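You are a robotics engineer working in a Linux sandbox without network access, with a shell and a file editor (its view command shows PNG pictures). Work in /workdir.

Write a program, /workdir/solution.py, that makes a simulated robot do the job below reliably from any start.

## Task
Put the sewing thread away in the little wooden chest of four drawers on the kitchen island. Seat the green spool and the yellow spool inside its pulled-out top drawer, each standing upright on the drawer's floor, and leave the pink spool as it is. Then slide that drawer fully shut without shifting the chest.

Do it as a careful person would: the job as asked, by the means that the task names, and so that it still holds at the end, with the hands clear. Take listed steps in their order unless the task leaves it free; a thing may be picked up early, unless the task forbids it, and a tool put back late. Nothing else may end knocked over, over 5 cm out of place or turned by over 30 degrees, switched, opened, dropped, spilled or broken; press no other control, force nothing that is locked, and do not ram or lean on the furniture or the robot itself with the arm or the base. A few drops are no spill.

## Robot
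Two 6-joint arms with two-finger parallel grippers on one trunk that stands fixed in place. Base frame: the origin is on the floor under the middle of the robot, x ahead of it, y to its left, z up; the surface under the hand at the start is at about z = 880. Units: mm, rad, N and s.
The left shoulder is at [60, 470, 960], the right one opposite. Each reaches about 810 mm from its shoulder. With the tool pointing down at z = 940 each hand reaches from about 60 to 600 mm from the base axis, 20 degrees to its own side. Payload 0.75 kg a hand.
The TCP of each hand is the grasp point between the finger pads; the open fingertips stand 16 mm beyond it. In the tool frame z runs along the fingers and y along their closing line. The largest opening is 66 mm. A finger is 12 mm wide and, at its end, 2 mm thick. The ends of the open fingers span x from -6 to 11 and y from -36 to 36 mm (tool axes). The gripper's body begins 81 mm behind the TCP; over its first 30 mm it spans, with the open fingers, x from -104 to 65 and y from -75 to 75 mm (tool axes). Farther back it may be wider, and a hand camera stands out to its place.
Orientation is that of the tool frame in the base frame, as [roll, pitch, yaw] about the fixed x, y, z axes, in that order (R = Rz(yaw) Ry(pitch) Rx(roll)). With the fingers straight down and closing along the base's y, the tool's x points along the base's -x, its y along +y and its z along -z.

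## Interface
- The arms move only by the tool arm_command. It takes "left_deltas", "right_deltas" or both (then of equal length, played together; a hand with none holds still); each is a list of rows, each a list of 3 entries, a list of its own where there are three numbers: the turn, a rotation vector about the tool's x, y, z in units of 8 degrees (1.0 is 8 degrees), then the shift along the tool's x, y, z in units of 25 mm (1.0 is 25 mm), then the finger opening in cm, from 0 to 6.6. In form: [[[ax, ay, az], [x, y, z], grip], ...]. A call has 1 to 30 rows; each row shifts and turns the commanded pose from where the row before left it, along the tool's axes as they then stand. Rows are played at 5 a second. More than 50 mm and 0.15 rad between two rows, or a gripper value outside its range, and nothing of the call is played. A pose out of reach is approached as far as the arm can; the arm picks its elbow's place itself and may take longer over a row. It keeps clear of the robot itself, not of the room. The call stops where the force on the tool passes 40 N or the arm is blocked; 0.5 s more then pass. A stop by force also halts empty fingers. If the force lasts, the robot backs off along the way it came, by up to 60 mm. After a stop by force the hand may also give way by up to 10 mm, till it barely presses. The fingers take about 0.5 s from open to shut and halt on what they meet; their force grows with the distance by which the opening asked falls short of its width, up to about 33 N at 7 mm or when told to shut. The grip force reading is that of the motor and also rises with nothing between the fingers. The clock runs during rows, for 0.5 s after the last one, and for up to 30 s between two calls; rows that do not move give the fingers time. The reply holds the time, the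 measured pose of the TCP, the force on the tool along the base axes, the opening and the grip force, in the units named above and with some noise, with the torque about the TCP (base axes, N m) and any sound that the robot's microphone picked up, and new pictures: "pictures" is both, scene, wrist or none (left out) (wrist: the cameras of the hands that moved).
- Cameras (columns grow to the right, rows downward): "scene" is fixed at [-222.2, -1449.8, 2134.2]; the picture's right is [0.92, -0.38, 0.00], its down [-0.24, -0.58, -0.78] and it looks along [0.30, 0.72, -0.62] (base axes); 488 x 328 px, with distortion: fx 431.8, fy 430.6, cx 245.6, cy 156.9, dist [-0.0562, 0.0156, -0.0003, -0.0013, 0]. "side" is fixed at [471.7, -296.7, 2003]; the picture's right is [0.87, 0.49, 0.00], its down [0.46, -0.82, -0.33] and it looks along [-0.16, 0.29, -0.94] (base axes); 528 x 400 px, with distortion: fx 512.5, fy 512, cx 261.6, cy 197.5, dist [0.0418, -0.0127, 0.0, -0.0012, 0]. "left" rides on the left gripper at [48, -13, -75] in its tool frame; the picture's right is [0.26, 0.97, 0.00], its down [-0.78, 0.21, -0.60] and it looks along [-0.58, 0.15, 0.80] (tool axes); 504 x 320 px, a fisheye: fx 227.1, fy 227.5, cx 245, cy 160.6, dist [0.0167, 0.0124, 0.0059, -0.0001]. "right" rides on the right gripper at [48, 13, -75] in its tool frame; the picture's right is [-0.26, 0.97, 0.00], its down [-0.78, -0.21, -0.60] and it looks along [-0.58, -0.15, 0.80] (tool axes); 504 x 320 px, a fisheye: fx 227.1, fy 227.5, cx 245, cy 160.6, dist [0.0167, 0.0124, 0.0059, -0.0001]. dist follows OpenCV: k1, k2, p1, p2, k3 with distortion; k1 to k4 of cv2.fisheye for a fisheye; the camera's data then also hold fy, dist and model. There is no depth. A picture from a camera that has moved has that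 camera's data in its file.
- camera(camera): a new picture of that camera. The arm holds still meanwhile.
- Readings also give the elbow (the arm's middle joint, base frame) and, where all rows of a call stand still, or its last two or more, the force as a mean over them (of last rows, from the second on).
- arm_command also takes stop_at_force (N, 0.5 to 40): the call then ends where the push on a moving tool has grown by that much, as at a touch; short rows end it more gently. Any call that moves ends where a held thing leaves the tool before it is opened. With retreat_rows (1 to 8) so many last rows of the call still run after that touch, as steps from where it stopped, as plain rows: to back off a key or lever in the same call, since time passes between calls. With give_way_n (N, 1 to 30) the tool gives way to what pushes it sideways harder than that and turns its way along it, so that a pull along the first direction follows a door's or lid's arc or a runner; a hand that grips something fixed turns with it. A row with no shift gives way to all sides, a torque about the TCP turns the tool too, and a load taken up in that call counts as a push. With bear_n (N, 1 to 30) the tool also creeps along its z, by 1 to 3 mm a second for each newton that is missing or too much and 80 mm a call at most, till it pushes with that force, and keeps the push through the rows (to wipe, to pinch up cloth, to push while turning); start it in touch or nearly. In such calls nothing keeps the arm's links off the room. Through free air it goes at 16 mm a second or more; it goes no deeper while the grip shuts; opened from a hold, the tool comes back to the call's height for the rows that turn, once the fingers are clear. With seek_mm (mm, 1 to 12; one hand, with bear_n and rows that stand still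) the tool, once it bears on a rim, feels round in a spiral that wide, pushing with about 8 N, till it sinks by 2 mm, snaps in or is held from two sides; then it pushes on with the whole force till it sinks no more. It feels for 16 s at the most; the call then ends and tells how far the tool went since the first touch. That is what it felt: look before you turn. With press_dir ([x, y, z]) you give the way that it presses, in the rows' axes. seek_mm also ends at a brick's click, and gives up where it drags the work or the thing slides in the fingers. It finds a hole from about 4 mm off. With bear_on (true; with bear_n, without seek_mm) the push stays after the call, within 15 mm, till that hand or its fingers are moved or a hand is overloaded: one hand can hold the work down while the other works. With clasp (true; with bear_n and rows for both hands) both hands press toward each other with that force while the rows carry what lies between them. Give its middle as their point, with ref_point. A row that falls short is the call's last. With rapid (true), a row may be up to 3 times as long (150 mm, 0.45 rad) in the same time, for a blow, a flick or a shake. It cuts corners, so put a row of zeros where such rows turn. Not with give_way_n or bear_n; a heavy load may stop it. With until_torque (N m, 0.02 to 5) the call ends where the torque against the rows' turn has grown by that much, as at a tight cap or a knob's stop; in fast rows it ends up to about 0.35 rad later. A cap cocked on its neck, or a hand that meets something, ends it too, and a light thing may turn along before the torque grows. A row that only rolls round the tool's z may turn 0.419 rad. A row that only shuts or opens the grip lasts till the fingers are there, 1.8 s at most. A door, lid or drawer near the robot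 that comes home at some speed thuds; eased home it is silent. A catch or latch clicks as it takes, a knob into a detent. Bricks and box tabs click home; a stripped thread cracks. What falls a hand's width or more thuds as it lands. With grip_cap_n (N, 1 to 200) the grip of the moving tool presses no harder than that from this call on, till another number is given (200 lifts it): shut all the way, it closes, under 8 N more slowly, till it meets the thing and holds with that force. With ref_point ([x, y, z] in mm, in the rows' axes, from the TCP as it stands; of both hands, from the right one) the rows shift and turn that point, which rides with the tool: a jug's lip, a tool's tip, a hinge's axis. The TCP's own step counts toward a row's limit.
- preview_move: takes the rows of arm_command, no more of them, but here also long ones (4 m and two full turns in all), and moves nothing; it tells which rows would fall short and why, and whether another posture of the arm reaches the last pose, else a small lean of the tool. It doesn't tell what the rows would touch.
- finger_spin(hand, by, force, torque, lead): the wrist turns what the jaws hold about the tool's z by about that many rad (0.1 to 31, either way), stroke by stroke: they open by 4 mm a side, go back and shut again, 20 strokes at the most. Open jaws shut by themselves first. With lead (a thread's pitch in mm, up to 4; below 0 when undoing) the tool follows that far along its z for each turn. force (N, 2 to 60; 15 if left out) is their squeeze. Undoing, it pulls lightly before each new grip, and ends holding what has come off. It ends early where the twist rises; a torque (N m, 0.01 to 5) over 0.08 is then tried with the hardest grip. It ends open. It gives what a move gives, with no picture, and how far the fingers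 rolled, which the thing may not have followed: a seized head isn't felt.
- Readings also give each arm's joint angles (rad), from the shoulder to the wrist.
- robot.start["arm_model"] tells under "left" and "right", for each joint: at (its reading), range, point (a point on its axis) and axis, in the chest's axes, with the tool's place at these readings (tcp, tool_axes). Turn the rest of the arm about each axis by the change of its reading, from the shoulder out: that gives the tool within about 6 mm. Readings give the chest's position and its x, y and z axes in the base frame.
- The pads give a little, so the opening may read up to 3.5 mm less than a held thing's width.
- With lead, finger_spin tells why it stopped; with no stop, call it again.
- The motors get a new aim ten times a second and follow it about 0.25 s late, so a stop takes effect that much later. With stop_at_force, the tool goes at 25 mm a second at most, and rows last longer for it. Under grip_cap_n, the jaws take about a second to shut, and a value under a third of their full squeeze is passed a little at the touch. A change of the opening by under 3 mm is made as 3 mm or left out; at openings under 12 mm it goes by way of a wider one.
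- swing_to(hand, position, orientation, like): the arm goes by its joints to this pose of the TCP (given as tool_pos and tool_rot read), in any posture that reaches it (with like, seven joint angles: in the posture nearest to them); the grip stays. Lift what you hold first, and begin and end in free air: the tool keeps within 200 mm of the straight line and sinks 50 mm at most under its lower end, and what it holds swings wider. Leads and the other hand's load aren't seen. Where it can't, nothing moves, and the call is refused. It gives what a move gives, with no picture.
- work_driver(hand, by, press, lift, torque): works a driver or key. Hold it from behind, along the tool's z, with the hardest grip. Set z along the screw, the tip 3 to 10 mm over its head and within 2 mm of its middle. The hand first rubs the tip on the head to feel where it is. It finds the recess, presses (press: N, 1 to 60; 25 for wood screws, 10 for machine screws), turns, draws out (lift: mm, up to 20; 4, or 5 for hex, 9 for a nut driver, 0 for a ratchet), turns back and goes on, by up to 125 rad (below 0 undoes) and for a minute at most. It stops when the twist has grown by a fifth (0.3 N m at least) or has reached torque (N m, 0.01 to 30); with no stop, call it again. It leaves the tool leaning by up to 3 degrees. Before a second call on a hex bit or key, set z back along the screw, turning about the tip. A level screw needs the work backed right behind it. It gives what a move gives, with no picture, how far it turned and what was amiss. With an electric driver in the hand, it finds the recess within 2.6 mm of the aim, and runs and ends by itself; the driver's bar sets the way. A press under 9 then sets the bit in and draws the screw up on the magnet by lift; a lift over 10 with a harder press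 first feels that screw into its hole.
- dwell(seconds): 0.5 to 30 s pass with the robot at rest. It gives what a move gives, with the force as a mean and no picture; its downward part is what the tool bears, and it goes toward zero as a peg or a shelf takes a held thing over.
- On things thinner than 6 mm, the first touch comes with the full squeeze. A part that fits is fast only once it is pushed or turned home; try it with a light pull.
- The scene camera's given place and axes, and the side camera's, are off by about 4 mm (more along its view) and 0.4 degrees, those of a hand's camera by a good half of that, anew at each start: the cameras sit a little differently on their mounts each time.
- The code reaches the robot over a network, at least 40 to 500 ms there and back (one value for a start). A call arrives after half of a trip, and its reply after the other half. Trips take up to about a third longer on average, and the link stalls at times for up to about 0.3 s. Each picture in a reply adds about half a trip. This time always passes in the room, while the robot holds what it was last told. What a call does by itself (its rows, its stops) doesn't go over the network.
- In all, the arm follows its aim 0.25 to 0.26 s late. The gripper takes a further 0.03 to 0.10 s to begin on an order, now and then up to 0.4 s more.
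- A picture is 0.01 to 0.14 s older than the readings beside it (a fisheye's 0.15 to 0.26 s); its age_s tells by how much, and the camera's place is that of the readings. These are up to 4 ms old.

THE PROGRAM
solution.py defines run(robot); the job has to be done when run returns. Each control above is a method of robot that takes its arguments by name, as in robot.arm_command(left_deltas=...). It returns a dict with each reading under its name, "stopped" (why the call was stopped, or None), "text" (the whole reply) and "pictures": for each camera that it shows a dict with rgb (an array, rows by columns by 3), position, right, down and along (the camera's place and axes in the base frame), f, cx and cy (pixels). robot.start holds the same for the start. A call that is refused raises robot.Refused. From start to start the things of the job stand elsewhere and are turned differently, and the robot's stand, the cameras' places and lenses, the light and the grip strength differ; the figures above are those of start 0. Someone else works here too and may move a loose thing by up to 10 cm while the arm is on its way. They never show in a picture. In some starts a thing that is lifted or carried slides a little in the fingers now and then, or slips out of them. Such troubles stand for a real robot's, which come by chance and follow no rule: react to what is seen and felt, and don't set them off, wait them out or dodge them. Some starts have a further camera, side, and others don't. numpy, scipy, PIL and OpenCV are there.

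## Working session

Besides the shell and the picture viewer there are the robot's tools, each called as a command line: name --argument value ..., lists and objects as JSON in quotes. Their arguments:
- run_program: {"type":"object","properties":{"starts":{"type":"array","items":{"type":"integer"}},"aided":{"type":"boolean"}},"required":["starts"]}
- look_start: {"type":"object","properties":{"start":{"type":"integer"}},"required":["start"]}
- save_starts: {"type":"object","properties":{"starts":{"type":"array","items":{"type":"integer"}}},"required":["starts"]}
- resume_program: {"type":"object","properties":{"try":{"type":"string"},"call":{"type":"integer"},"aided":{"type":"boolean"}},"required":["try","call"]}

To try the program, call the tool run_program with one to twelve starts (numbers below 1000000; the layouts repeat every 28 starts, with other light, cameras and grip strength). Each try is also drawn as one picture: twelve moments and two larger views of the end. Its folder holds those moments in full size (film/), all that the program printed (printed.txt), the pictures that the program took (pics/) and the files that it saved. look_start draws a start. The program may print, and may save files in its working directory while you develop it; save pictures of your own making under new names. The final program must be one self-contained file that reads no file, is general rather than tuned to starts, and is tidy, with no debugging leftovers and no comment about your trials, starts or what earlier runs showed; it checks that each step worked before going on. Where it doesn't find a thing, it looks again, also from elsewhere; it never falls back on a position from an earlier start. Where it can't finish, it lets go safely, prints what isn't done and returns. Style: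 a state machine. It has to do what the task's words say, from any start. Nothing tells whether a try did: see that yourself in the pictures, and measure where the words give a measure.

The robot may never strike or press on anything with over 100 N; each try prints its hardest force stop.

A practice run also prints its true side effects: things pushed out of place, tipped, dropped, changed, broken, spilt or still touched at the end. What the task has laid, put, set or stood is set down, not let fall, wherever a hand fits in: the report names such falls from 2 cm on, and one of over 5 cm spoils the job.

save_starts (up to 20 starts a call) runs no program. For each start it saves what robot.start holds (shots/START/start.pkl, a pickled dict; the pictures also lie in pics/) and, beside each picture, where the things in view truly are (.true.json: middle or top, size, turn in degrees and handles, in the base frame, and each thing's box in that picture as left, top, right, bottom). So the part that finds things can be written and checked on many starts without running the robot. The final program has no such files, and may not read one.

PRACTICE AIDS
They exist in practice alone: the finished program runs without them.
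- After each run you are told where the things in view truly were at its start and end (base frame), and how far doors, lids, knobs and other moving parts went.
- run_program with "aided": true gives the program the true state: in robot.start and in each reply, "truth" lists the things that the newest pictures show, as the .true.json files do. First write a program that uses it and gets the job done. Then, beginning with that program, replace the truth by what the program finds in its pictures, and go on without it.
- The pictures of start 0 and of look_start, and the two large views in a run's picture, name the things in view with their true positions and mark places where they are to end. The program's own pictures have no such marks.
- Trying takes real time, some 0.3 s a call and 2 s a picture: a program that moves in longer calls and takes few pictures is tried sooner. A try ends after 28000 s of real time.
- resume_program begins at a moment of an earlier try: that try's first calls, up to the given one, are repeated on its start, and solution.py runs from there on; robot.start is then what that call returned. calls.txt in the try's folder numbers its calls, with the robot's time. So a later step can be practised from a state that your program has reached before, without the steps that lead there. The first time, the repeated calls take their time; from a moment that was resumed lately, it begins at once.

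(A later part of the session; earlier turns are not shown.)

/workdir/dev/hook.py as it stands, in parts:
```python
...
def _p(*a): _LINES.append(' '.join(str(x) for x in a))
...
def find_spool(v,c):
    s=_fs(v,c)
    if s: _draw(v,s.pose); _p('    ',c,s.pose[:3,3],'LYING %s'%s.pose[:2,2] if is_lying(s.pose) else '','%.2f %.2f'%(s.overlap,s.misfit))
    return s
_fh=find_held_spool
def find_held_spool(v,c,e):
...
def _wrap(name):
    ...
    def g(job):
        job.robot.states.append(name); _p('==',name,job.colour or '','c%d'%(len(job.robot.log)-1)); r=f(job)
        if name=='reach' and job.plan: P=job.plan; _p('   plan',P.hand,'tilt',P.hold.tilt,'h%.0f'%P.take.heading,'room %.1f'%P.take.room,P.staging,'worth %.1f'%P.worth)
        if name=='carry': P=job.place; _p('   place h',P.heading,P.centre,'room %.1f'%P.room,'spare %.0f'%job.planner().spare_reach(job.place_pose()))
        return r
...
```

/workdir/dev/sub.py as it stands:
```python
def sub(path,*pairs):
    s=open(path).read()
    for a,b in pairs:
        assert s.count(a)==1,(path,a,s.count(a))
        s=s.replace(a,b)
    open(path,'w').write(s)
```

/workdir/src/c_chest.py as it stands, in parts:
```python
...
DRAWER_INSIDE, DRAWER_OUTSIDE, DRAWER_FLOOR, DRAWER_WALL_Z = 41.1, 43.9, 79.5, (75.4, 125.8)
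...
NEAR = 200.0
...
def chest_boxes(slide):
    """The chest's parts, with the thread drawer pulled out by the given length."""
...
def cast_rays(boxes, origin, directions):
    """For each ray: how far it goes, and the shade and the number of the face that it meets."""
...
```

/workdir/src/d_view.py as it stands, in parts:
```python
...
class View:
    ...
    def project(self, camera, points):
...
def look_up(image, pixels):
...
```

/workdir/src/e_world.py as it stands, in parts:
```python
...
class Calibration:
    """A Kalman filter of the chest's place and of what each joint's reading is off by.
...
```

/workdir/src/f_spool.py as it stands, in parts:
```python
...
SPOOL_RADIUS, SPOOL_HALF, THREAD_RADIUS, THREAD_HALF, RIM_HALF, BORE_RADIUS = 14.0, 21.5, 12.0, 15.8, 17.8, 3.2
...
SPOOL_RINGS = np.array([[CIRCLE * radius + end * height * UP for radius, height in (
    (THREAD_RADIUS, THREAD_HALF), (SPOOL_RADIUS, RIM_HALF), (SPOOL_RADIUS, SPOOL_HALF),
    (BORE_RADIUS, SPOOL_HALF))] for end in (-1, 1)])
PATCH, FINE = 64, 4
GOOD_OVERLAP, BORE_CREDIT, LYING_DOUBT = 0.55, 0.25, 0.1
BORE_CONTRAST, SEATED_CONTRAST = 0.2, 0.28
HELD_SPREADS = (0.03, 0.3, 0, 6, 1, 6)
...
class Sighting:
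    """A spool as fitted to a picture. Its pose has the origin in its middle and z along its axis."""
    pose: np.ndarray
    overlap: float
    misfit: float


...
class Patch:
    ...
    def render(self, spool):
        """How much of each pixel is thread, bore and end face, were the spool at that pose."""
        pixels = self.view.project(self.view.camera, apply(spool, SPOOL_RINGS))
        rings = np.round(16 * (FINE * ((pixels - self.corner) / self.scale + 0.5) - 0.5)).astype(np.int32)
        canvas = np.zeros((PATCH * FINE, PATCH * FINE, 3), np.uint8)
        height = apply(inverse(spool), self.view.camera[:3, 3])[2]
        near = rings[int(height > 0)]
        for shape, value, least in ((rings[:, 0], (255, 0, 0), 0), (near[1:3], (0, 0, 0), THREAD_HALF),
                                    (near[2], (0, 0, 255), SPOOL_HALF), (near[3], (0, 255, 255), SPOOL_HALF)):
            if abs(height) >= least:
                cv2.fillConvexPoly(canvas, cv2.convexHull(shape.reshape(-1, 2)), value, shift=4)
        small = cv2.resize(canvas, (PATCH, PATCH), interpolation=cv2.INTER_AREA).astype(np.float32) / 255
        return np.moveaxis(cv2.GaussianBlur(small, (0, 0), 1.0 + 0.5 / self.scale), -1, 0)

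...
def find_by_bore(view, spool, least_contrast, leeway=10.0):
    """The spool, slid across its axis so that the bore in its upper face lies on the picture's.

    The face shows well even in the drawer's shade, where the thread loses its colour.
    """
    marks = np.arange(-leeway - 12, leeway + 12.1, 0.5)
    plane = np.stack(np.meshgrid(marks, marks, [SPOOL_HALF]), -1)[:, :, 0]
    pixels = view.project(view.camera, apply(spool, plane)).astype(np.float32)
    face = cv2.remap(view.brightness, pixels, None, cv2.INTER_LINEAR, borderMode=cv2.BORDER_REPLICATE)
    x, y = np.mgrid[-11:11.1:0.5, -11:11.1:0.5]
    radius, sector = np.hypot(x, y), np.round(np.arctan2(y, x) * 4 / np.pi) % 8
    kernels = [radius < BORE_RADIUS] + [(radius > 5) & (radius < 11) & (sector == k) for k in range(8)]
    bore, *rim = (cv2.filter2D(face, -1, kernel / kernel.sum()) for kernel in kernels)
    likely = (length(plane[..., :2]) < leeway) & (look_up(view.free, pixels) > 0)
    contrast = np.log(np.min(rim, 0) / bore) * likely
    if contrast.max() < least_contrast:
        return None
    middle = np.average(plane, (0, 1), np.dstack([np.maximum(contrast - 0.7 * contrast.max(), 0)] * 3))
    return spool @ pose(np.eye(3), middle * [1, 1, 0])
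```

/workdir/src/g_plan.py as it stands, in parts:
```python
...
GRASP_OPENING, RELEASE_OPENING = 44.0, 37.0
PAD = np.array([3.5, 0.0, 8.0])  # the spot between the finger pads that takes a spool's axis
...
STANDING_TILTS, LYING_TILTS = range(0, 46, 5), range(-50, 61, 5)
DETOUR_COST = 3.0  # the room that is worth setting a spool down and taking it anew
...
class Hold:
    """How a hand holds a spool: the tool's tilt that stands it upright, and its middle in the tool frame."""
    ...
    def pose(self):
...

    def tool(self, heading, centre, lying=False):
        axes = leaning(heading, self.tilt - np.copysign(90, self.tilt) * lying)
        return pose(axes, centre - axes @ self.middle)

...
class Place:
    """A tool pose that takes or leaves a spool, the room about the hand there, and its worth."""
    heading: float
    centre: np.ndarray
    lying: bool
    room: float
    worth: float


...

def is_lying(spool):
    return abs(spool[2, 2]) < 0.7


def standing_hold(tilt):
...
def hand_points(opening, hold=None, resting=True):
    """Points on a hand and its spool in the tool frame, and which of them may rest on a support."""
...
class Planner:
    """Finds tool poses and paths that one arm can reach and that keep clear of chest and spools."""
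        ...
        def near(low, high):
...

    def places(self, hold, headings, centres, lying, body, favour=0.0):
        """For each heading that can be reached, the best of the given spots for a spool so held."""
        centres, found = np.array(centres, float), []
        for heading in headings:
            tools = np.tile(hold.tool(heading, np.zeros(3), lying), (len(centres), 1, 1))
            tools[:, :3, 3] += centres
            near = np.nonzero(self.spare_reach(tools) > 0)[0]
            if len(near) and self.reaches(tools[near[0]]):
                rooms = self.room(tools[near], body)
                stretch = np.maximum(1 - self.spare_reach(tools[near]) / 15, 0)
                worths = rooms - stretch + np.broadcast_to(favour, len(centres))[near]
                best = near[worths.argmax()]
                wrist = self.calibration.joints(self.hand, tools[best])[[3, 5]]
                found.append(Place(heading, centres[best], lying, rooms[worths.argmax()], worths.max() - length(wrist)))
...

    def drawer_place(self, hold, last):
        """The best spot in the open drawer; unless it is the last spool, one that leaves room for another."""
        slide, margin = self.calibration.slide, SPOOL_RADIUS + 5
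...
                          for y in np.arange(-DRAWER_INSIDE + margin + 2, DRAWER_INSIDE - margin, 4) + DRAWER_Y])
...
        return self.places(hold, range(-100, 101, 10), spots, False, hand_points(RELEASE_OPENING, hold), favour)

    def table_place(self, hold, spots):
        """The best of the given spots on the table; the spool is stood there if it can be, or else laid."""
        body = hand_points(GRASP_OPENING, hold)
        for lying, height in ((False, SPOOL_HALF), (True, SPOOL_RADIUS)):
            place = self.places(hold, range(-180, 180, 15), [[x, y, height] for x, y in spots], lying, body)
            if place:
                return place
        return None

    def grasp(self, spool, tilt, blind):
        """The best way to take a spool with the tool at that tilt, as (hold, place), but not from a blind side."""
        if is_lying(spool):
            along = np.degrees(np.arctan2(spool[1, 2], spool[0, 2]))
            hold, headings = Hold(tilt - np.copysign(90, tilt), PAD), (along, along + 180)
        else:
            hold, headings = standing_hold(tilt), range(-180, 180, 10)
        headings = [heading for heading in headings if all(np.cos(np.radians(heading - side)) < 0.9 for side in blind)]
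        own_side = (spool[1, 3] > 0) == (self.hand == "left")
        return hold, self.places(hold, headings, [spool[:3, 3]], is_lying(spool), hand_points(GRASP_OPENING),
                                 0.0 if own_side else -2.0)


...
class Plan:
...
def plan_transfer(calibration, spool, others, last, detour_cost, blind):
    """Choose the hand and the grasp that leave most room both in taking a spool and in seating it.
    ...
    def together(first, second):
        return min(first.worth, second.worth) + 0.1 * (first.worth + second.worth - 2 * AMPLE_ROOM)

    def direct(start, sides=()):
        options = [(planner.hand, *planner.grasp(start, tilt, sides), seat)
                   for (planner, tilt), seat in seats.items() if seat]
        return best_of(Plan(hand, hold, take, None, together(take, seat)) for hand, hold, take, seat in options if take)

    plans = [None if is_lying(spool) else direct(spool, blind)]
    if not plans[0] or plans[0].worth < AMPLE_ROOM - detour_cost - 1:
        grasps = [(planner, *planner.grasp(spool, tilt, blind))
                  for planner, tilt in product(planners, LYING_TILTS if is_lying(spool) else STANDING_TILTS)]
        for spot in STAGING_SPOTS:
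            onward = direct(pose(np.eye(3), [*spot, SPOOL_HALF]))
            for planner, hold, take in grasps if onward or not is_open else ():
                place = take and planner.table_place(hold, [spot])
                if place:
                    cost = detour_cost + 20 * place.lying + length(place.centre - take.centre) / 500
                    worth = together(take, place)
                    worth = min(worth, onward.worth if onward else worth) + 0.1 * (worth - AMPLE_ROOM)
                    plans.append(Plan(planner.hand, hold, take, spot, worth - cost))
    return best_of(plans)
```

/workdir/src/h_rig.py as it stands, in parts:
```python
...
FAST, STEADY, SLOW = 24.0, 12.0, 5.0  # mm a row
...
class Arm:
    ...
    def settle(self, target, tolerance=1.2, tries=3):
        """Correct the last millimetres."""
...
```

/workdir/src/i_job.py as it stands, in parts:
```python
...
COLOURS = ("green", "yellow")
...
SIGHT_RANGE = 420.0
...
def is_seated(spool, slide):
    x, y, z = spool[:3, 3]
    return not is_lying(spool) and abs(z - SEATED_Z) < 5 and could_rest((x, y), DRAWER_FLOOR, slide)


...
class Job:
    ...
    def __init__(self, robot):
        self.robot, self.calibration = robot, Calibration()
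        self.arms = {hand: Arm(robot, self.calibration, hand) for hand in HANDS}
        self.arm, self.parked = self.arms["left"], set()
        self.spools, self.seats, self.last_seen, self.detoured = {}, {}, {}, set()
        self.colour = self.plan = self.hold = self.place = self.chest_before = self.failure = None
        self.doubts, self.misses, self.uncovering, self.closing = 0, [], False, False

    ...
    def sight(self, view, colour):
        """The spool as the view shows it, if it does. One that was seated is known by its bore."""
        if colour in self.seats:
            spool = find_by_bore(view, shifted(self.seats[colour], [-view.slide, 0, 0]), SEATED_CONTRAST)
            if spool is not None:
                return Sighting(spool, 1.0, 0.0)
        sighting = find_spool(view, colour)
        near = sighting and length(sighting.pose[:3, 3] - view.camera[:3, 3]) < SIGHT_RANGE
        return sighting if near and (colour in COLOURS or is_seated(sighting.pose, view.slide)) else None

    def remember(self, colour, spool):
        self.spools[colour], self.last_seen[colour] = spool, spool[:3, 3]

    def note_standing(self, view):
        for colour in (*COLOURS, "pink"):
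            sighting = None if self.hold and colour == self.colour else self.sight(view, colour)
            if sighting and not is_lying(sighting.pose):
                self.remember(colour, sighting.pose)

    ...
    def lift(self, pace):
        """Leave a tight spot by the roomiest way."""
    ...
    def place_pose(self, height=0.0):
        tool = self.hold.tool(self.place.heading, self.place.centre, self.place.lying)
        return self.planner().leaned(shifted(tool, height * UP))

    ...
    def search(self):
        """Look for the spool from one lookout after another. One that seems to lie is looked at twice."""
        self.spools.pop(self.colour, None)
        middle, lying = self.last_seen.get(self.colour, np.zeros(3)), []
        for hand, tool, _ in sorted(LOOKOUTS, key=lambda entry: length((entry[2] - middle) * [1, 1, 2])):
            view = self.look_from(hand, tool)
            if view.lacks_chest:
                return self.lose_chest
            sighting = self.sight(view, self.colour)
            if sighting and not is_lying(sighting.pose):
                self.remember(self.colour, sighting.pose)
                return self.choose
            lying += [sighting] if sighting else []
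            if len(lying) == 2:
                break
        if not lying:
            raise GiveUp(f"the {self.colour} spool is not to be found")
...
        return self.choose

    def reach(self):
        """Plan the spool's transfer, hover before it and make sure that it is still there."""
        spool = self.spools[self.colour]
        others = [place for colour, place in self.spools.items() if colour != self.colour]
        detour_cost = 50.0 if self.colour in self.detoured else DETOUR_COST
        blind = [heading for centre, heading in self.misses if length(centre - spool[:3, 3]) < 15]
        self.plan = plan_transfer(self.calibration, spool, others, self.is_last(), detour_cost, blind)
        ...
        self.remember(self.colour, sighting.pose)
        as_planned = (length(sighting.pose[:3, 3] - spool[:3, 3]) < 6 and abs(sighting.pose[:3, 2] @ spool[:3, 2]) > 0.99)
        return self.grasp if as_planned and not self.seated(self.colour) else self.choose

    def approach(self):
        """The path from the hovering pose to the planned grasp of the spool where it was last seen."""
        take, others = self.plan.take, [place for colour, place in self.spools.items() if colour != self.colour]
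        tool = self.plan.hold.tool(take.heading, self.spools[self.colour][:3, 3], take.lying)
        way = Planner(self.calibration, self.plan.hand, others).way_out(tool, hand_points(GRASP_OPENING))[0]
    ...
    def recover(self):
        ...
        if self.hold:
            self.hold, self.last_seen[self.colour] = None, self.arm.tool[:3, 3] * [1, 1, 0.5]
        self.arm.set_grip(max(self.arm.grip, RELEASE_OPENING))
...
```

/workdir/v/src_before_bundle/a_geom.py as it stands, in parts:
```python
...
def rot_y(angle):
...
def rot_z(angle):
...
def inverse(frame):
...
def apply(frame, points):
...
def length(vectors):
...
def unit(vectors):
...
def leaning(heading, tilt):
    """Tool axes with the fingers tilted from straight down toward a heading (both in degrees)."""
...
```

```bash
cd /workdir; export OMP_NUM_THREADS=1 OPENBLAS_NUM_THREADS=1; cp -r src v/src_before_flip; python3 - <<'EOF'
import sys; sys.path.insert(0,'dev')
from sub import sub
sub('src/f_spool.py',
('''PATCH, FINE = 64, 4''','''END_OVER_END = pose(rot_y(np.pi), np.zeros(3))
PATCH, FINE = 64, 4'''),
('BORE_CONTRAST, SEATED_CONTRAST = 0.2, 0.28','FAINT_CONTRAST, BORE_CONTRAST, SEATED_CONTRAST = 0.11, 0.2, 0.28'),
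('''Its pose has the origin in its middle and z along its axis."""''','''Its pose has the origin in its middle and z toward its top."""'''),
('''        for shape, value, least in ((rings[:, 0], (255, 0, 0), 0), (near[1:3], (0, 0, 0), THREAD_HALF),
                                    (near[2], (0, 0, 255), SPOOL_HALF), (near[3], (0, 255, 255), SPOOL_HALF)):
            if abs(height) >= least:
''','''        for shape, value, shown in ((rings[:, 0], (255, 0, 0), True),
                                    (near[1:3], (0, 0, 0), abs(height) > THREAD_HALF),
                                    (near[2], (0, 0, 255), abs(height) > SPOOL_HALF),
                                    (near[3], (0, 255, 255), height > SPOOL_HALF)):
            if shown:
'''),
('''    return spool @ pose(np.eye(3), middle * [1, 1, 0])
''','''    return spool @ pose(np.eye(3), middle * [1, 1, 0])


def right_way_round(view, spool, former):
    """The spool with its top at the end that has the bore; if no end shows well, as in its former pose."""
    eye = view.camera[:3, 3]
    facing = spool if apply(inverse(spool), eye)[2] > 0 else spool @ END_OVER_END
    rim = apply(facing, SPOOL_RINGS[1, 2])
    rays, distances = unit(rim - eye), length(rim - eye)
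    clear = (look_up(view.free, view.project(view.camera, rim)) > 0) & (
        cast_rays(chest_boxes(view.slide), eye, rays)[0] > distances)
    if clear.all() and distances.mean() < NEAR and np.mean(rays @ facing[:3, 2]) < -0.35:
        return facing @ END_OVER_END if find_by_bore(view, facing, FAINT_CONTRAST, 6.0) is None else facing
    return spool @ END_OVER_END if spool[:3, 2] @ former[:3, 2] < -0.5 else spool
'''))
sub('src/g_plan.py',
('STANDING_TILTS, LYING_TILTS = range(0, 46, 5), range(-50, 61, 5)','UPRIGHT, LYING = 0, 90  # degrees that a spool leans by\nSTANDING_TILTS, LYING_TILTS = range(0, 46, 5), [*range(-140, -29, 5), *range(40, 151, 5)]'),
('''    def tool(self, heading, centre, lying=False):
        axes = leaning(heading, self.tilt - np.copysign(90, self.tilt) * lying)
''','''    def tool(self, heading, centre, lean):
        axes = leaning(heading, self.tilt - np.copysign(lean, self.tilt))
'''),
('    lying: bool\n','    lean: int\n'),
('''def is_lying(spool):
    return abs(spool[2, 2]) < 0.7
''','''def lean_of(spool):
    """0 for a spool that stands upright, 90 for one that lies and 180 for one that stands on its head."""
    return 90 * round(np.degrees(np.arccos(np.clip(spool[2, 2], -1, 1))) / 90)
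'''),
('def places(self, hold, headings, centres, lying, body, favour=0.0):','def places(self, hold, headings, centres, lean, body, favour=0.0):'),
('hold.tool(heading, np.zeros(3), lying)','hold.tool(heading, np.zeros(3), lean)'),
('Place(heading, centres[best], lying,','Place(heading, centres[best], lean,'),
('spots, False, hand_points(RELEASE_OPENING, hold), favour)','spots, UPRIGHT, hand_points(RELEASE_OPENING, hold), favour)'),
('for lying, height in ((False, SPOOL_HALF), (True, SPOOL_RADIUS)):','for lean, height in ((UPRIGHT, SPOOL_HALF), (LYING, SPOOL_RADIUS)):'),
('for x, y in spots], lying, body)','for x, y in spots], lean, body)'),
('''        """The best way to take a spool with the tool at that tilt, as (hold, place), but not from a blind side."""
        if is_lying(spool):
            along = np.degrees(np.arctan2(spool[1, 2], spool[0, 2]))
            hold, headings = Hold(tilt - np.copysign(90, tilt), PAD), (along, along + 180)
        else:
            hold, headings = standing_hold(tilt), range(-180, 180, 10)
''','''        """The best way to take a spool at that tilt to its axis, as (hold, place), but not from a blind side."""
        lean = lean_of(spool)
        if lean == LYING:
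            hold, headings = Hold(tilt, PAD), [np.degrees(np.arctan2(spool[1, 2], spool[0, 2])) + 180 * (tilt < 0)]
        else:
            hold, headings = Hold(tilt - lean, standing_hold(tilt).middle), range(-180, 180, 10)
'''),
('''[spool[:3, 3]], is_lying(spool), hand_points(GRASP_OPENING),
                                 0.0 if own_side else -2.0)''','''[spool[:3, 3]], lean, hand_points(GRASP_OPENING), 0 if own_side else -2)'''),
('''    plans = [None if is_lying(spool) else direct(spool, blind)]''','''    plans = [direct(spool, blind) if lean_of(spool) == UPRIGHT else None]'''),
('LYING_TILTS if is_lying(spool) else','LYING_TILTS if lean_of(spool) == LYING else'),
('20 * place.lying +','20 * (place.lean == LYING) +'))
sub('src/i_job.py',
('return not is_lying(spool) and abs(z','return lean_of(spool) == UPRIGHT and abs(z'),
('''        self.spools, self.seats, self.last_seen, self.detoured = {}, {}, {}, set()
''','''        self.spools, self.seats, self.detoured = {}, {}, set()
        self.last_seen = dict.fromkeys(COLOURS, np.eye(4))
'''),
('''        near = sighting and length(sighting.pose[:3, 3] - view.camera[:3, 3]) < SIGHT_RANGE
        return sighting if near and (colour in COLOURS or is_seated(sighting.pose, view.slide)) else None
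''','''        if not sighting or length(sighting.pose[:3, 3] - view.camera[:3, 3]) > SIGHT_RANGE:
            return None
        if colour in COLOURS:
            sighting.pose = right_way_round(view, sighting.pose, self.last_seen[colour])
        return sighting if colour in COLOURS or is_seated(sighting.pose, view.slide) else None
'''),
('self.spools[colour], self.last_seen[colour] = spool, spool[:3, 3]','self.spools[colour] = self.last_seen[colour] = spool'),
('''            if sighting and not is_lying(sighting.pose):
                self.remember(colour''','''            if sighting and lean_of(sighting.pose) != LYING:
                self.remember(colour'''),
('''        tool = self.hold.tool(self.place.heading, self.place.centre, self.place.lying)
''','''        tool = self.hold.tool(self.place.heading, self.place.centre, self.place.lean)
'''),
('self.hold.tool(self.place.heading, self.place.centre, self.place.lying)','self.hold.tool(self.place.heading, self.place.centre, self.place.lean)'),
('self.last_seen.get(self.colour, np.zeros(3)), []','self.last_seen[self.colour][:3, 3], []'),
('''            if sighting and not is_lying(sighting.pose):
                self.remember(self.colour''','''            if sighting and lean_of(sighting.pose) != LYING:
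                self.remember(self.colour'''),
('''        as_planned = (length(sighting.pose[:3, 3] - spool[:3, 3]) < 6 and abs(sighting.pose[:3, 2] @ spool[:3, 2]) > 0.99)
''','''        as_planned = length(sighting.pose[:3, 3] - spool[:3, 3]) < 6 and sighting.pose[:3, 2] @ spool[:3, 2] > 0.99
'''),
('[:3, 3], take.lying)','[:3, 3], take.lean)'),
('''        self.remember(self.colour, sighting.pose)
        self.arm.settle(self.approach()[-1], 2.0)
''','''        self.remember(self.colour, sighting.pose)
        if sighting.pose[:3, 2] @ spool[:3, 2] < 0.9:
            self.lift(STEADY)
            return self.choose
        self.arm.settle(self.approach()[-1], 2.0)
'''),
('self.hold, self.last_seen[self.colour] = None, self.arm.tool[:3, 3] * [1, 1, 0.5]','self.hold, self.last_seen[self.colour] = None, pose(np.eye(3), self.arm.tool[:3, 3] * [1, 1, 0.5])'))
sub('dev/hook.py',("'LYING %s'%s.pose[:2,2] if is_lying(s.pose) else ''","'LYING %s'%s.pose[:2,2] if lean_of(s.pose)==90 else ''"),
("_fh=find_held_spool","""_rw=right_way_round
def right_way_round(v,P,F):
    r=_rw(v,P,F)
    if lean_of(r): _p('      top ->',r[:3,2])
    return r
_fh=find_held_spool"""),
("_p('   place h',P.heading,P.centre,","_p('   place h',P.heading,P.centre,'LAID' if P.lean else '',"))
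EOF
echo "is_lying=lambda s: lean_of(s)==90" >> dev/lib.py
grep -n "lying" src/*.py | grep -v '"""' | cut -c1-140
cat > dev/t45.py <<'EOF'
# closed loop of plans for spools that lie or stand on their heads
from lib import *
from multiprocessing import Pool
up=lambda x,y,z:pose(np.eye(3),[x,y,z+SPOOL_HALF])
def one(n):
    rng=np.random.default_rng(n); C=Calibration(); C.state[:2]=rng.choice([420,470]),rng.choice([-50,0,50]); others=[up(1,58,DRAWER_FLOOR)]
    x,y=rng.uniform(-120,60),rng.choice([-1,1])*rng.uniform(160,290); yaw=rng.uniform(-np.pi,np.pi)
    S=up(x,y,0)@END_OVER_END if n%4==0 else pose(rot_z(yaw)@rot_y(np.pi/2),[x,y,14]); line='%d (%d,%d) %s'%(n,x,y,'head' if n%4==0 else 'top%d'%np.degrees(yaw)); t=time.time(); cost=DETOUR_COST
    for k in range(5):
        p=plan_transfer(C,S,others,False,cost,()); cost=50
        if not p: return line+' NONE'
        if not p.staging: return line+' ok %ds'%(time.time()-t)
        l=Planner(C,p.hand,others).table_place(p.hold,[p.staging]); T=p.hold.tool(p.take.heading,p.take.centre,p.take.lean)@p.hold.pose
        assert T[:3,2]@S[:3,2]>.99
        S=p.hold.tool(l.heading,l.centre,l.lean)@p.hold.pose; line+=' |%s t%d h%d r%d>%s h%d %s'%(p.hand[0],p.hold.tilt,p.take.heading,p.take.room,p.staging,l.heading,'LAID' if l.lean else '')
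    return line+' LOOP'
with Pool(2) as p:
    for l in p.imap(one,range(24)): print(l,flush=True)
EOF
cd dev; timeout 570 python3 t45.py
```

```text
src/f_spool.py:130:        lying = best_fit(patch.fit(patch.centred(start), np.eye(3), [0, 0, 1, 30, 30, 0.7], 6) for start in starts)
src/f_spool.py:131:        if lying.misfit < to_beat:
src/f_spool.py:132:            return Sighting(lying.pose, lying.overlap, lying.misfit + LYING_DOUBT)
src/i_job.py:242:        middle, lying = self.last_seen[self.colour][:3, 3], []
src/i_job.py:251:            lying += [sighting] if sighting else []
src/i_job.py:252:            if len(lying) == 2:
src/i_job.py:254:        if not lying:
src/i_job.py:256:        self.remember(self.colour, best_fit(lying).pose)
0 (-71,-162) head |r t-135 h60 r12>(-80, -210) h0 LAID |r t45 h180 r5>(-80, -210) h60  ok 9s
1 (51,-283) top-67 |r t45 h-67 r5>(-80, -210) h15  ok 7s
2 (-66,-171) top36 |r t105 h36 r4>(-80, -210) h30 LAID |r t90 h29 r5>(-80, -210) h30 LAID |r t90 h29 r5>(-80, -210) h30 LAID |r t90 h29 r5>(-80, -210) h30 LAID |r t90 h29 r5>(-80, -210) h30 LAID LOOP
3 (-77,-235) top-146 |r t-90 h33 r5>(-80, -210) h30 LAID |r t-90 h30 r5>(-80, -210) h30 LAID |r t-90 h30 r5>(-80, -210) h30 LAID |r t-90 h30 r5>(-80, -210) h30 LAID |r t-90 h30 r5>(-80, -210) h30 LAID LOOP
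4 (-27,170) head |l t-135 h-20 r12>(-80, 220) h0 LAID |l t45 h180 r5>(-80, 220) h-60  ok 10s
5 (25,-197) top-160 |r t45 h-160 r5>(-100, -100) h75  ok 5s
6 (-58,208) top175 |l t45 h175 r5>(-80, 220) h-15  ok 9s
7 (41,189) top-71 |l t-135 h108 r5>(-30, 260) h15 LAID |l t45 h-165 r5>(-30, 260) h-15  ok 11s
8 (57,-262) head |r t-135 h0 r12>(-80, -210) h0 LAID |r t45 h180 r5>(-80, -210) h60  ok 9s
9 (-68,-261) top77 |r t90 h77 r5>(-80, -210) h45 LAID |r t90 h45 r5>(-80, -210) h45 LAID |r t90 h45 r5>(-80, -210) h45 LAID |r t90 h45 r5>(-80, -210) h45 LAID |r t90 h45 r5>(-80, -210) h45 LAID LOOP
10 (-82,179) top4 |l t75 h4 r4>(-80, 220) h-30 LAID |l t90 h-29 r5>(-80, 220) h-30 LAID |l t90 h-29 r5>(-80, 220) h-30 LAID |l t90 h-29 r5>(-80, 220) h-30 LAID |l t90 h-29 r5>(-80, 220) h-30 LAID LOOP
11 (-30,163) top-126 |l t-135 h53 r5>(-80, 220) h-15 LAID |l t45 h165 r5>(-80, 220) h-30  ok 10s
12 (50,-183) head |r t-135 h40 r12>(-80, -210) h0 LAID |r t45 h180 r5>(-80, -210) h60  ok 8s
13 (33,-193) top-152 |r t50 h-152 r5>(-80, -210) h-30  ok 5s
14 (-55,-271) top50 |r t90 h50 r5>(-80, -210) h45 LAID |r t90 h45 r5>(-80, -210) h45 LAID |r t90 h45 r5>(-80, -210) h45 LAID |r t90 h45 r5>(-80, -210) h45 LAID |r t90 h45 r5>(-80, -210) h45 LAID LOOP
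15 (26,-165) top25 |r t120 h25 r4>(-80, -210) h45 LAID |r t100 h44 r4>(-100, -100) h60 LAID |r t100 h59 r4>(-100, -100) h60 LAID |r t100 h59 r4>(-100, -100) h60 LAID |r t100 h59 r4>(-100, -100) h60 LAID LOOP
16 (-42,205) head |l t-135 h-50 r12>(-80, 220) h0 LAID |l t45 h180 r5>(-80, 220) h-15  ok 9s
17 (-91,-207) top-102 |r t45 h-102 r5>(-100, -100) h75  ok 6s
18 (9,170) top169 |l t45 h169 r4>(-30, 260) h-15  ok 4s
19 (46,-167) top-68 |r t45 h-68 r5>(-80, -210) h60  ok 4s
20 (-36,227) head |l t-135 h-20 r12>(-80, 220) h15 LAID |l t45 h-165 r5>(-80, 220) h-60  ok 9s
21 (-10,-171) top47 |r t110 h47 r4>(-80, -210) h45 LAID |r t90 h45 r5>(-80, -210) h45 LAID |r t90 h45 r5>(-80, -210) h45 LAID |r t90 h45 r5>(-80, -210) h45 LAID |r t90 h45 r5>(-80, -210) h45 LAID LOOP
22 (-84,244) top-14 |l t45 h-14 r5>(-80, 220) h-15  ok 7s
23 (-4,-174) top55 |r t110 h55 r4>(-80, -210) h45 LAID |r t90 h45 r5>(-80, -210) h45 LAID |r t90 h45 r5>(-80, -210) h45 LAID |r t90 h45 r5>(-80, -210) h45 LAID |r t90 h45 r5>(-80, -210) h45 LAID LOOP
```

```bash
cd /workdir; ls; wc -l src/*.py; cat build.py; cat src/g_plan.py
```

```text
build.py
dev
mont.py
pics
runs
shots
solution.py
src
start0
tr.sh
truth.py
v
   78 src/a_geom.py
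   61 src/b_arm.py
  102 src/c_chest.py
  170 src/d_view.py
  115 src/e_world.py
  195 src/f_spool.py
  233 src/g_plan.py
   96 src/h_rig.py
  462 src/i_job.py
 1512 total
import sys,glob
parts=[f for f in sorted(glob.glob('/workdir/src/*.py'))]
extra=sys.argv[1:]
if any('exp' in e for e in extra): parts=[p for p in parts if '_job' not in p]
open('/workdir/solution.py','w').write('\n\n'.join(open(f).read() for f in parts+['/workdir/dev/'+e+'.py' for e in extra]))
# ------------------------------------------------------------------------------------- planning

AMPLE_ROOM, PLANNED_ROOM, LEAST_ROOM = 12.0, 3.0, 1.5
GRASP_OPENING, RELEASE_OPENING = 44.0, 37.0
PAD = np.array([3.5, 0.0, 8.0])  # the spot between the finger pads that takes a spool's axis
GRASP_ABOVE_MIDDLE = 11.0
FRONT_RESERVE = 65.0  # how far behind the drawer's front the first spool should stand
UPRIGHT, LYING = 0, 90  # degrees that a spool leans by
STANDING_TILTS, LYING_TILTS = range(0, 46, 5), [*range(-140, -29, 5), *range(40, 151, 5)]
DETOUR_COST = 3.0  # the room that is worth setting a spool down and taking it anew
OPEN_SLIDE = FULL_SLIDE - 15  # the least that leaves room to seat the spools
STANDOFF, CRUISE_Z = 45.0, CHEST_HEIGHT + 20
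STAGING_SPOTS = ((-80, 220), (-80, -210), (-100, -100), (-30, 260))


@dataclass
class Hold:
    """How a hand holds a spool: the tool's tilt that stands it upright, and its middle in the tool frame."""
    tilt: float
    middle: np.ndarray

    @property
    def pose(self):
        return pose(leaning(0, self.tilt).T, self.middle)

    def tool(self, heading, centre, lean):
        axes = leaning(heading, self.tilt - np.copysign(lean, self.tilt))
        return pose(axes, centre - axes @ self.middle)

    def corrected(self, spool):
        """The hold as the spool's pose in the tool frame shows it, where that is beyond the camera's doubt."""
        tilt = np.degrees(np.arctan2(-spool[0, 2], -spool[2, 2]))
        if abs(tilt - self.tilt) > 10:
            return Hold(tilt, spool[:3, 3])
        return Hold(self.tilt, spool[:3, 3]) if length(spool[:3, 3] - self.middle) > 2 else self


@dataclass
class Place:
    """A tool pose that takes or leaves a spool, the room about the hand there, and its worth."""
    heading: float
    centre: np.ndarray
    lean: int
    room: float
    worth: float


def best_of(options):
    return max(filter(None, options), key=lambda option: option.worth, default=None)


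def lean_of(spool):
    """0 for a spool that stands upright, 90 for one that lies and 180 for one that stands on its head."""
    return 90 * round(np.degrees(np.arccos(np.clip(spool[2, 2], -1, 1))) / 90)


def standing_hold(tilt):
    return Hold(tilt, PAD - GRASP_ABOVE_MIDDLE * leaning(0, tilt)[2])


def hand_points(opening, hold=None, resting=True):
    """Points on a hand and its spool in the tool frame, and which of them may rest on a support."""
    points = np.concatenate([finger_outline(opening).reshape(-1, 3), BODY_POINTS])
    load = apply(hold.pose, SPOOL_RINGS[:, 2, ::2]).reshape(-1, 3) if hold else np.zeros((0, 3))
    return np.concatenate([points, load]), resting & (np.arange(len(points) + len(load)) >= len(points))


class Planner:
    """Finds tool poses and paths that one arm can reach and that keep clear of chest and spools."""

    def __init__(self, calibration, hand, spools, least_room=LEAST_ROOM):
        self.calibration, self.hand, self.spools, self.least_room = calibration, hand, list(spools), least_room
        self.boxes, self.stretch = chest_boxes(calibration.slide), calibration.stretch[hand]
        self.shoulder = apply(inverse(calibration.chest), SHOULDERS[hand])

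    def room(self, tools, body):
        """The least gap between the hand and its surroundings at each pose, up to an ample one."""
        (points, resting), tools = body, np.asarray(tools)
        points = points @ tools[:, :3, :3].transpose(0, 2, 1) + tools[:, None, :3, 3]
        points[:, resting, 2] += AMPLE_ROOM
        gaps = points[..., 2].min(1, initial=AMPLE_ROOM)
        lowest, highest = points.min(0) - AMPLE_ROOM, points.max(0) + AMPLE_ROOM

        def near(low, high):
            return points[:, np.all((lowest < high) & (highest > low), 1)]

        for box in self.boxes:
            close = near(box.low, box.high)
            gaps = np.minimum(gaps, length(close - close.clip(box.low, box.high)).min(1, initial=1e6))
        for spool in self.spools:
            local = apply(inverse(spool), near(spool[:3, 3] - 26, spool[:3, 3] + 26))
            outside = np.maximum([length(local[..., :2]) - SPOOL_RADIUS, np.abs(local[..., 2]) - SPOOL_HALF], 0)
            gaps = np.minimum(gaps, np.hypot(*outside).min(1, initial=1e6))
        return gaps

    def spare_reach(self, tool):
        return self.stretch - length(tool[..., :3, 3] - WRIST_TO_TCP * tool[..., :3, 2] - self.shoulder)

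    def reaches(self, tool):
        joints = self.calibration.joints(self.hand, tool)
        return self.spare_reach(tool) > -0.5 and np.all((JOINT_RANGES[0] < joints) & (joints < JOINT_RANGES[1]))

    def leaned(self, tool):
        """The tool, leaned about its TCP as far as it takes to bring the wrist within reach."""
        outward = tool[:3, 3] - self.shoulder
        allowed = (outward @ outward + WRIST_TO_TCP**2 - self.stretch**2) / (2 * WRIST_TO_TCP * length(outward))
        excess = np.arccos(np.clip(unit(outward) @ tool[:3, 2], -1, 1)) - np.arccos(np.clip(allowed, -1, 1))
        return pose(turn(max(excess, 0) * unit(np.cross(tool[:3, 2], outward))) @ tool[:3, :3], tool[:3, 3])

    def line(self, start, end):
        step = difference(end, start)
        count = int(length(step[3:]) / 8) + 1
        return [self.leaned(nudged(start, step * share)) for share in np.linspace(0, 1, count + 1)[1:]]

    def sweep(self, start, end):
        """The poses on the way between two, when all joints move evenly."""
        first, last = (self.calibration.joints(self.hand, tool) for tool in (start, end))
        count = int(np.abs(last - first).max() / 0.02) + 1
        return [self.calibration.tool(self.hand, joints) for joints in np.linspace(first, last, count + 1)[1:]]

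    def way_out(self, tool, body):
        """The roomiest way up from a pose: first a draw back within the fingers' plane, then straight up."""
        back = unit(np.cross(UP, tool[:3, 1]))
        back = back * (1 if back @ tool[:3, 2] < 0 else -1)
        rise = CRUISE_Z - apply(tool, body[0])[:, 2].min()
        ways = []
        for draw in (0, 15, 30, 50, 70) if rise > 0 else ():
            corner = shifted(tool, draw * back + min(STANDOFF, rise) * UP)
            legs = self.line(tool, corner), self.line(corner, shifted(corner, max(rise - STANDOFF, 0) * UP))
            ways.append((self.room(legs[0] + legs[1], body).min() + self.room(legs[1], body).min() - draw / 25, legs))
        return max(ways, key=lambda way: way[0])[1] if ways else ([tool], [tool])

    def route(self, start, end, body):
        """A clear path between two poses: direct if there is room, or else over the chest."""
        direct, ends = self.sweep(start, end), self.room([start, end], body).min()
        if self.room(direct, body).min() > ends - 1:
            return direct
        rise, fall = (sum(self.way_out(tool, body), []) for tool in (start, end))
        paths = []
        for extra in (0, 15, 30, 60):
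            tops = [self.leaned(shifted(way[-1], extra * UP)) for way in (rise, fall)]
            paths.append(rise + self.sweep(rise[-1], tops[0]) + self.sweep(*tops)
                         + self.sweep(tops[1], fall[-1]) + fall[::-1] + [end])
            if self.room(paths[-1], body).min() > ends - 1:
                break
        return max(paths, key=lambda path: self.room(path, body).min())

    def places(self, hold, headings, centres, lean, body, favour=0.0):
        """For each heading that can be reached, the best of the given spots for a spool so held."""
        centres, found = np.array(centres, float), []
        for heading in headings:
            tools = np.tile(hold.tool(heading, np.zeros(3), lean), (len(centres), 1, 1))
            tools[:, :3, 3] += centres
            near = np.nonzero(self.spare_reach(tools) > 0)[0]
            if len(near) and self.reaches(tools[near[0]]):
                rooms = self.room(tools[near], body)
                stretch = np.maximum(1 - self.spare_reach(tools[near]) / 15, 0)
                worths = rooms - stretch + np.broadcast_to(favour, len(centres))[near]
                best = near[worths.argmax()]
                wrist = self.calibration.joints(self.hand, tools[best])[[3, 5]]
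                found.append(Place(heading, centres[best], lean, rooms[worths.argmax()], worths.max() - length(wrist)))
        return best_of(place for place in found if place.room > self.least_room)

    def drawer_place(self, hold, last):
        """The best spot in the open drawer; unless it is the last spool, one that leaves room for another."""
        slide, margin = self.calibration.slide, SPOOL_RADIUS + 5
        spots = np.array([[x, y, SEATED_Z] for x in np.arange(-slide + margin, -margin, 2)
                          for y in np.arange(-DRAWER_INSIDE + margin + 2, DRAWER_INSIDE - margin, 4) + DRAWER_Y])
        favour = 0.0 if last else np.minimum(spots[:, 0] + slide - FRONT_RESERVE, 0)
        return self.places(hold, range(-100, 101, 10), spots, UPRIGHT, hand_points(RELEASE_OPENING, hold), favour)

    def table_place(self, hold, spots):
        """The best of the given spots on the table; the spool is stood there if it can be, or else laid."""
        body = hand_points(GRASP_OPENING, hold)
        for lean, height in ((UPRIGHT, SPOOL_HALF), (LYING, SPOOL_RADIUS)):
            place = self.places(hold, range(-180, 180, 15), [[x, y, height] for x, y in spots], lean, body)
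            if place:
                return place
        return None

    def grasp(self, spool, tilt, blind):
        """The best way to take a spool at that tilt to its axis, as (hold, place), but not from a blind side."""
        lean = lean_of(spool)
        if lean == LYING:
            hold, headings = Hold(tilt, PAD), [np.degrees(np.arctan2(spool[1, 2], spool[0, 2])) + 180 * (tilt < 0)]
        else:
            hold, headings = Hold(tilt - lean, standing_hold(tilt).middle), range(-180, 180, 10)
        headings = [heading for heading in headings if all(np.cos(np.radians(heading - side)) < 0.9 for side in blind)]
        own_side = (spool[1, 3] > 0) == (self.hand == "left")
        return hold, self.places(hold, headings, [spool[:3, 3]], lean, hand_points(GRASP_OPENING), 0 if own_side else -2)


@dataclass
class Plan:
    hand: str
    hold: Hold
    take: Place
    staging: tuple  # the spot on the table that the spool goes to first, if any
    worth: float


def plan_transfer(calibration, spool, others, last, detour_cost, blind):
    """Choose the hand and the grasp that leave most room both in taking a spool and in seating it.

    Where no grasp serves well for both, or the drawer isn't open, the spool first goes to a clear spot on the table.
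    """
    planners = [Planner(calibration, hand, others, PLANNED_ROOM) for hand in HANDS]
    is_open = calibration.slide > OPEN_SLIDE
    seats = {(planner, tilt): planner.drawer_place(standing_hold(tilt), last)
             for planner, tilt in product(planners, STANDING_TILTS) if is_open}

    def together(first, second):
        return min(first.worth, second.worth) + 0.1 * (first.worth + second.worth - 2 * AMPLE_ROOM)

    def direct(start, sides=()):
        options = [(planner.hand, *planner.grasp(start, tilt, sides), seat)
                   for (planner, tilt), seat in seats.items() if seat]
        return best_of(Plan(hand, hold, take, None, together(take, seat)) for hand, hold, take, seat in options if take)

    plans = [direct(spool, blind) if lean_of(spool) == UPRIGHT else None]
    if not plans[0] or plans[0].worth < AMPLE_ROOM - detour_cost - 1:
        grasps = [(planner, *planner.grasp(spool, tilt, blind))
                  for planner, tilt in product(planners, LYING_TILTS if lean_of(spool) == LYING else STANDING_TILTS)]
        for spot in STAGING_SPOTS:
            onward = direct(pose(np.eye(3), [*spot, SPOOL_HALF]))
            for planner, hold, take in grasps if onward or not is_open else ():
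                place = take and planner.table_place(hold, [spot])
                if place:
                    cost = detour_cost + 20 * (place.lean == LYING) + length(place.centre - take.centre) / 500
                    worth = together(take, place)
                    worth = min(worth, onward.worth if onward else worth) + 0.1 * (worth - AMPLE_ROOM)
                    plans.append(Plan(planner.hand, hold, take, spot, worth - cost))
    return best_of(plans)
```

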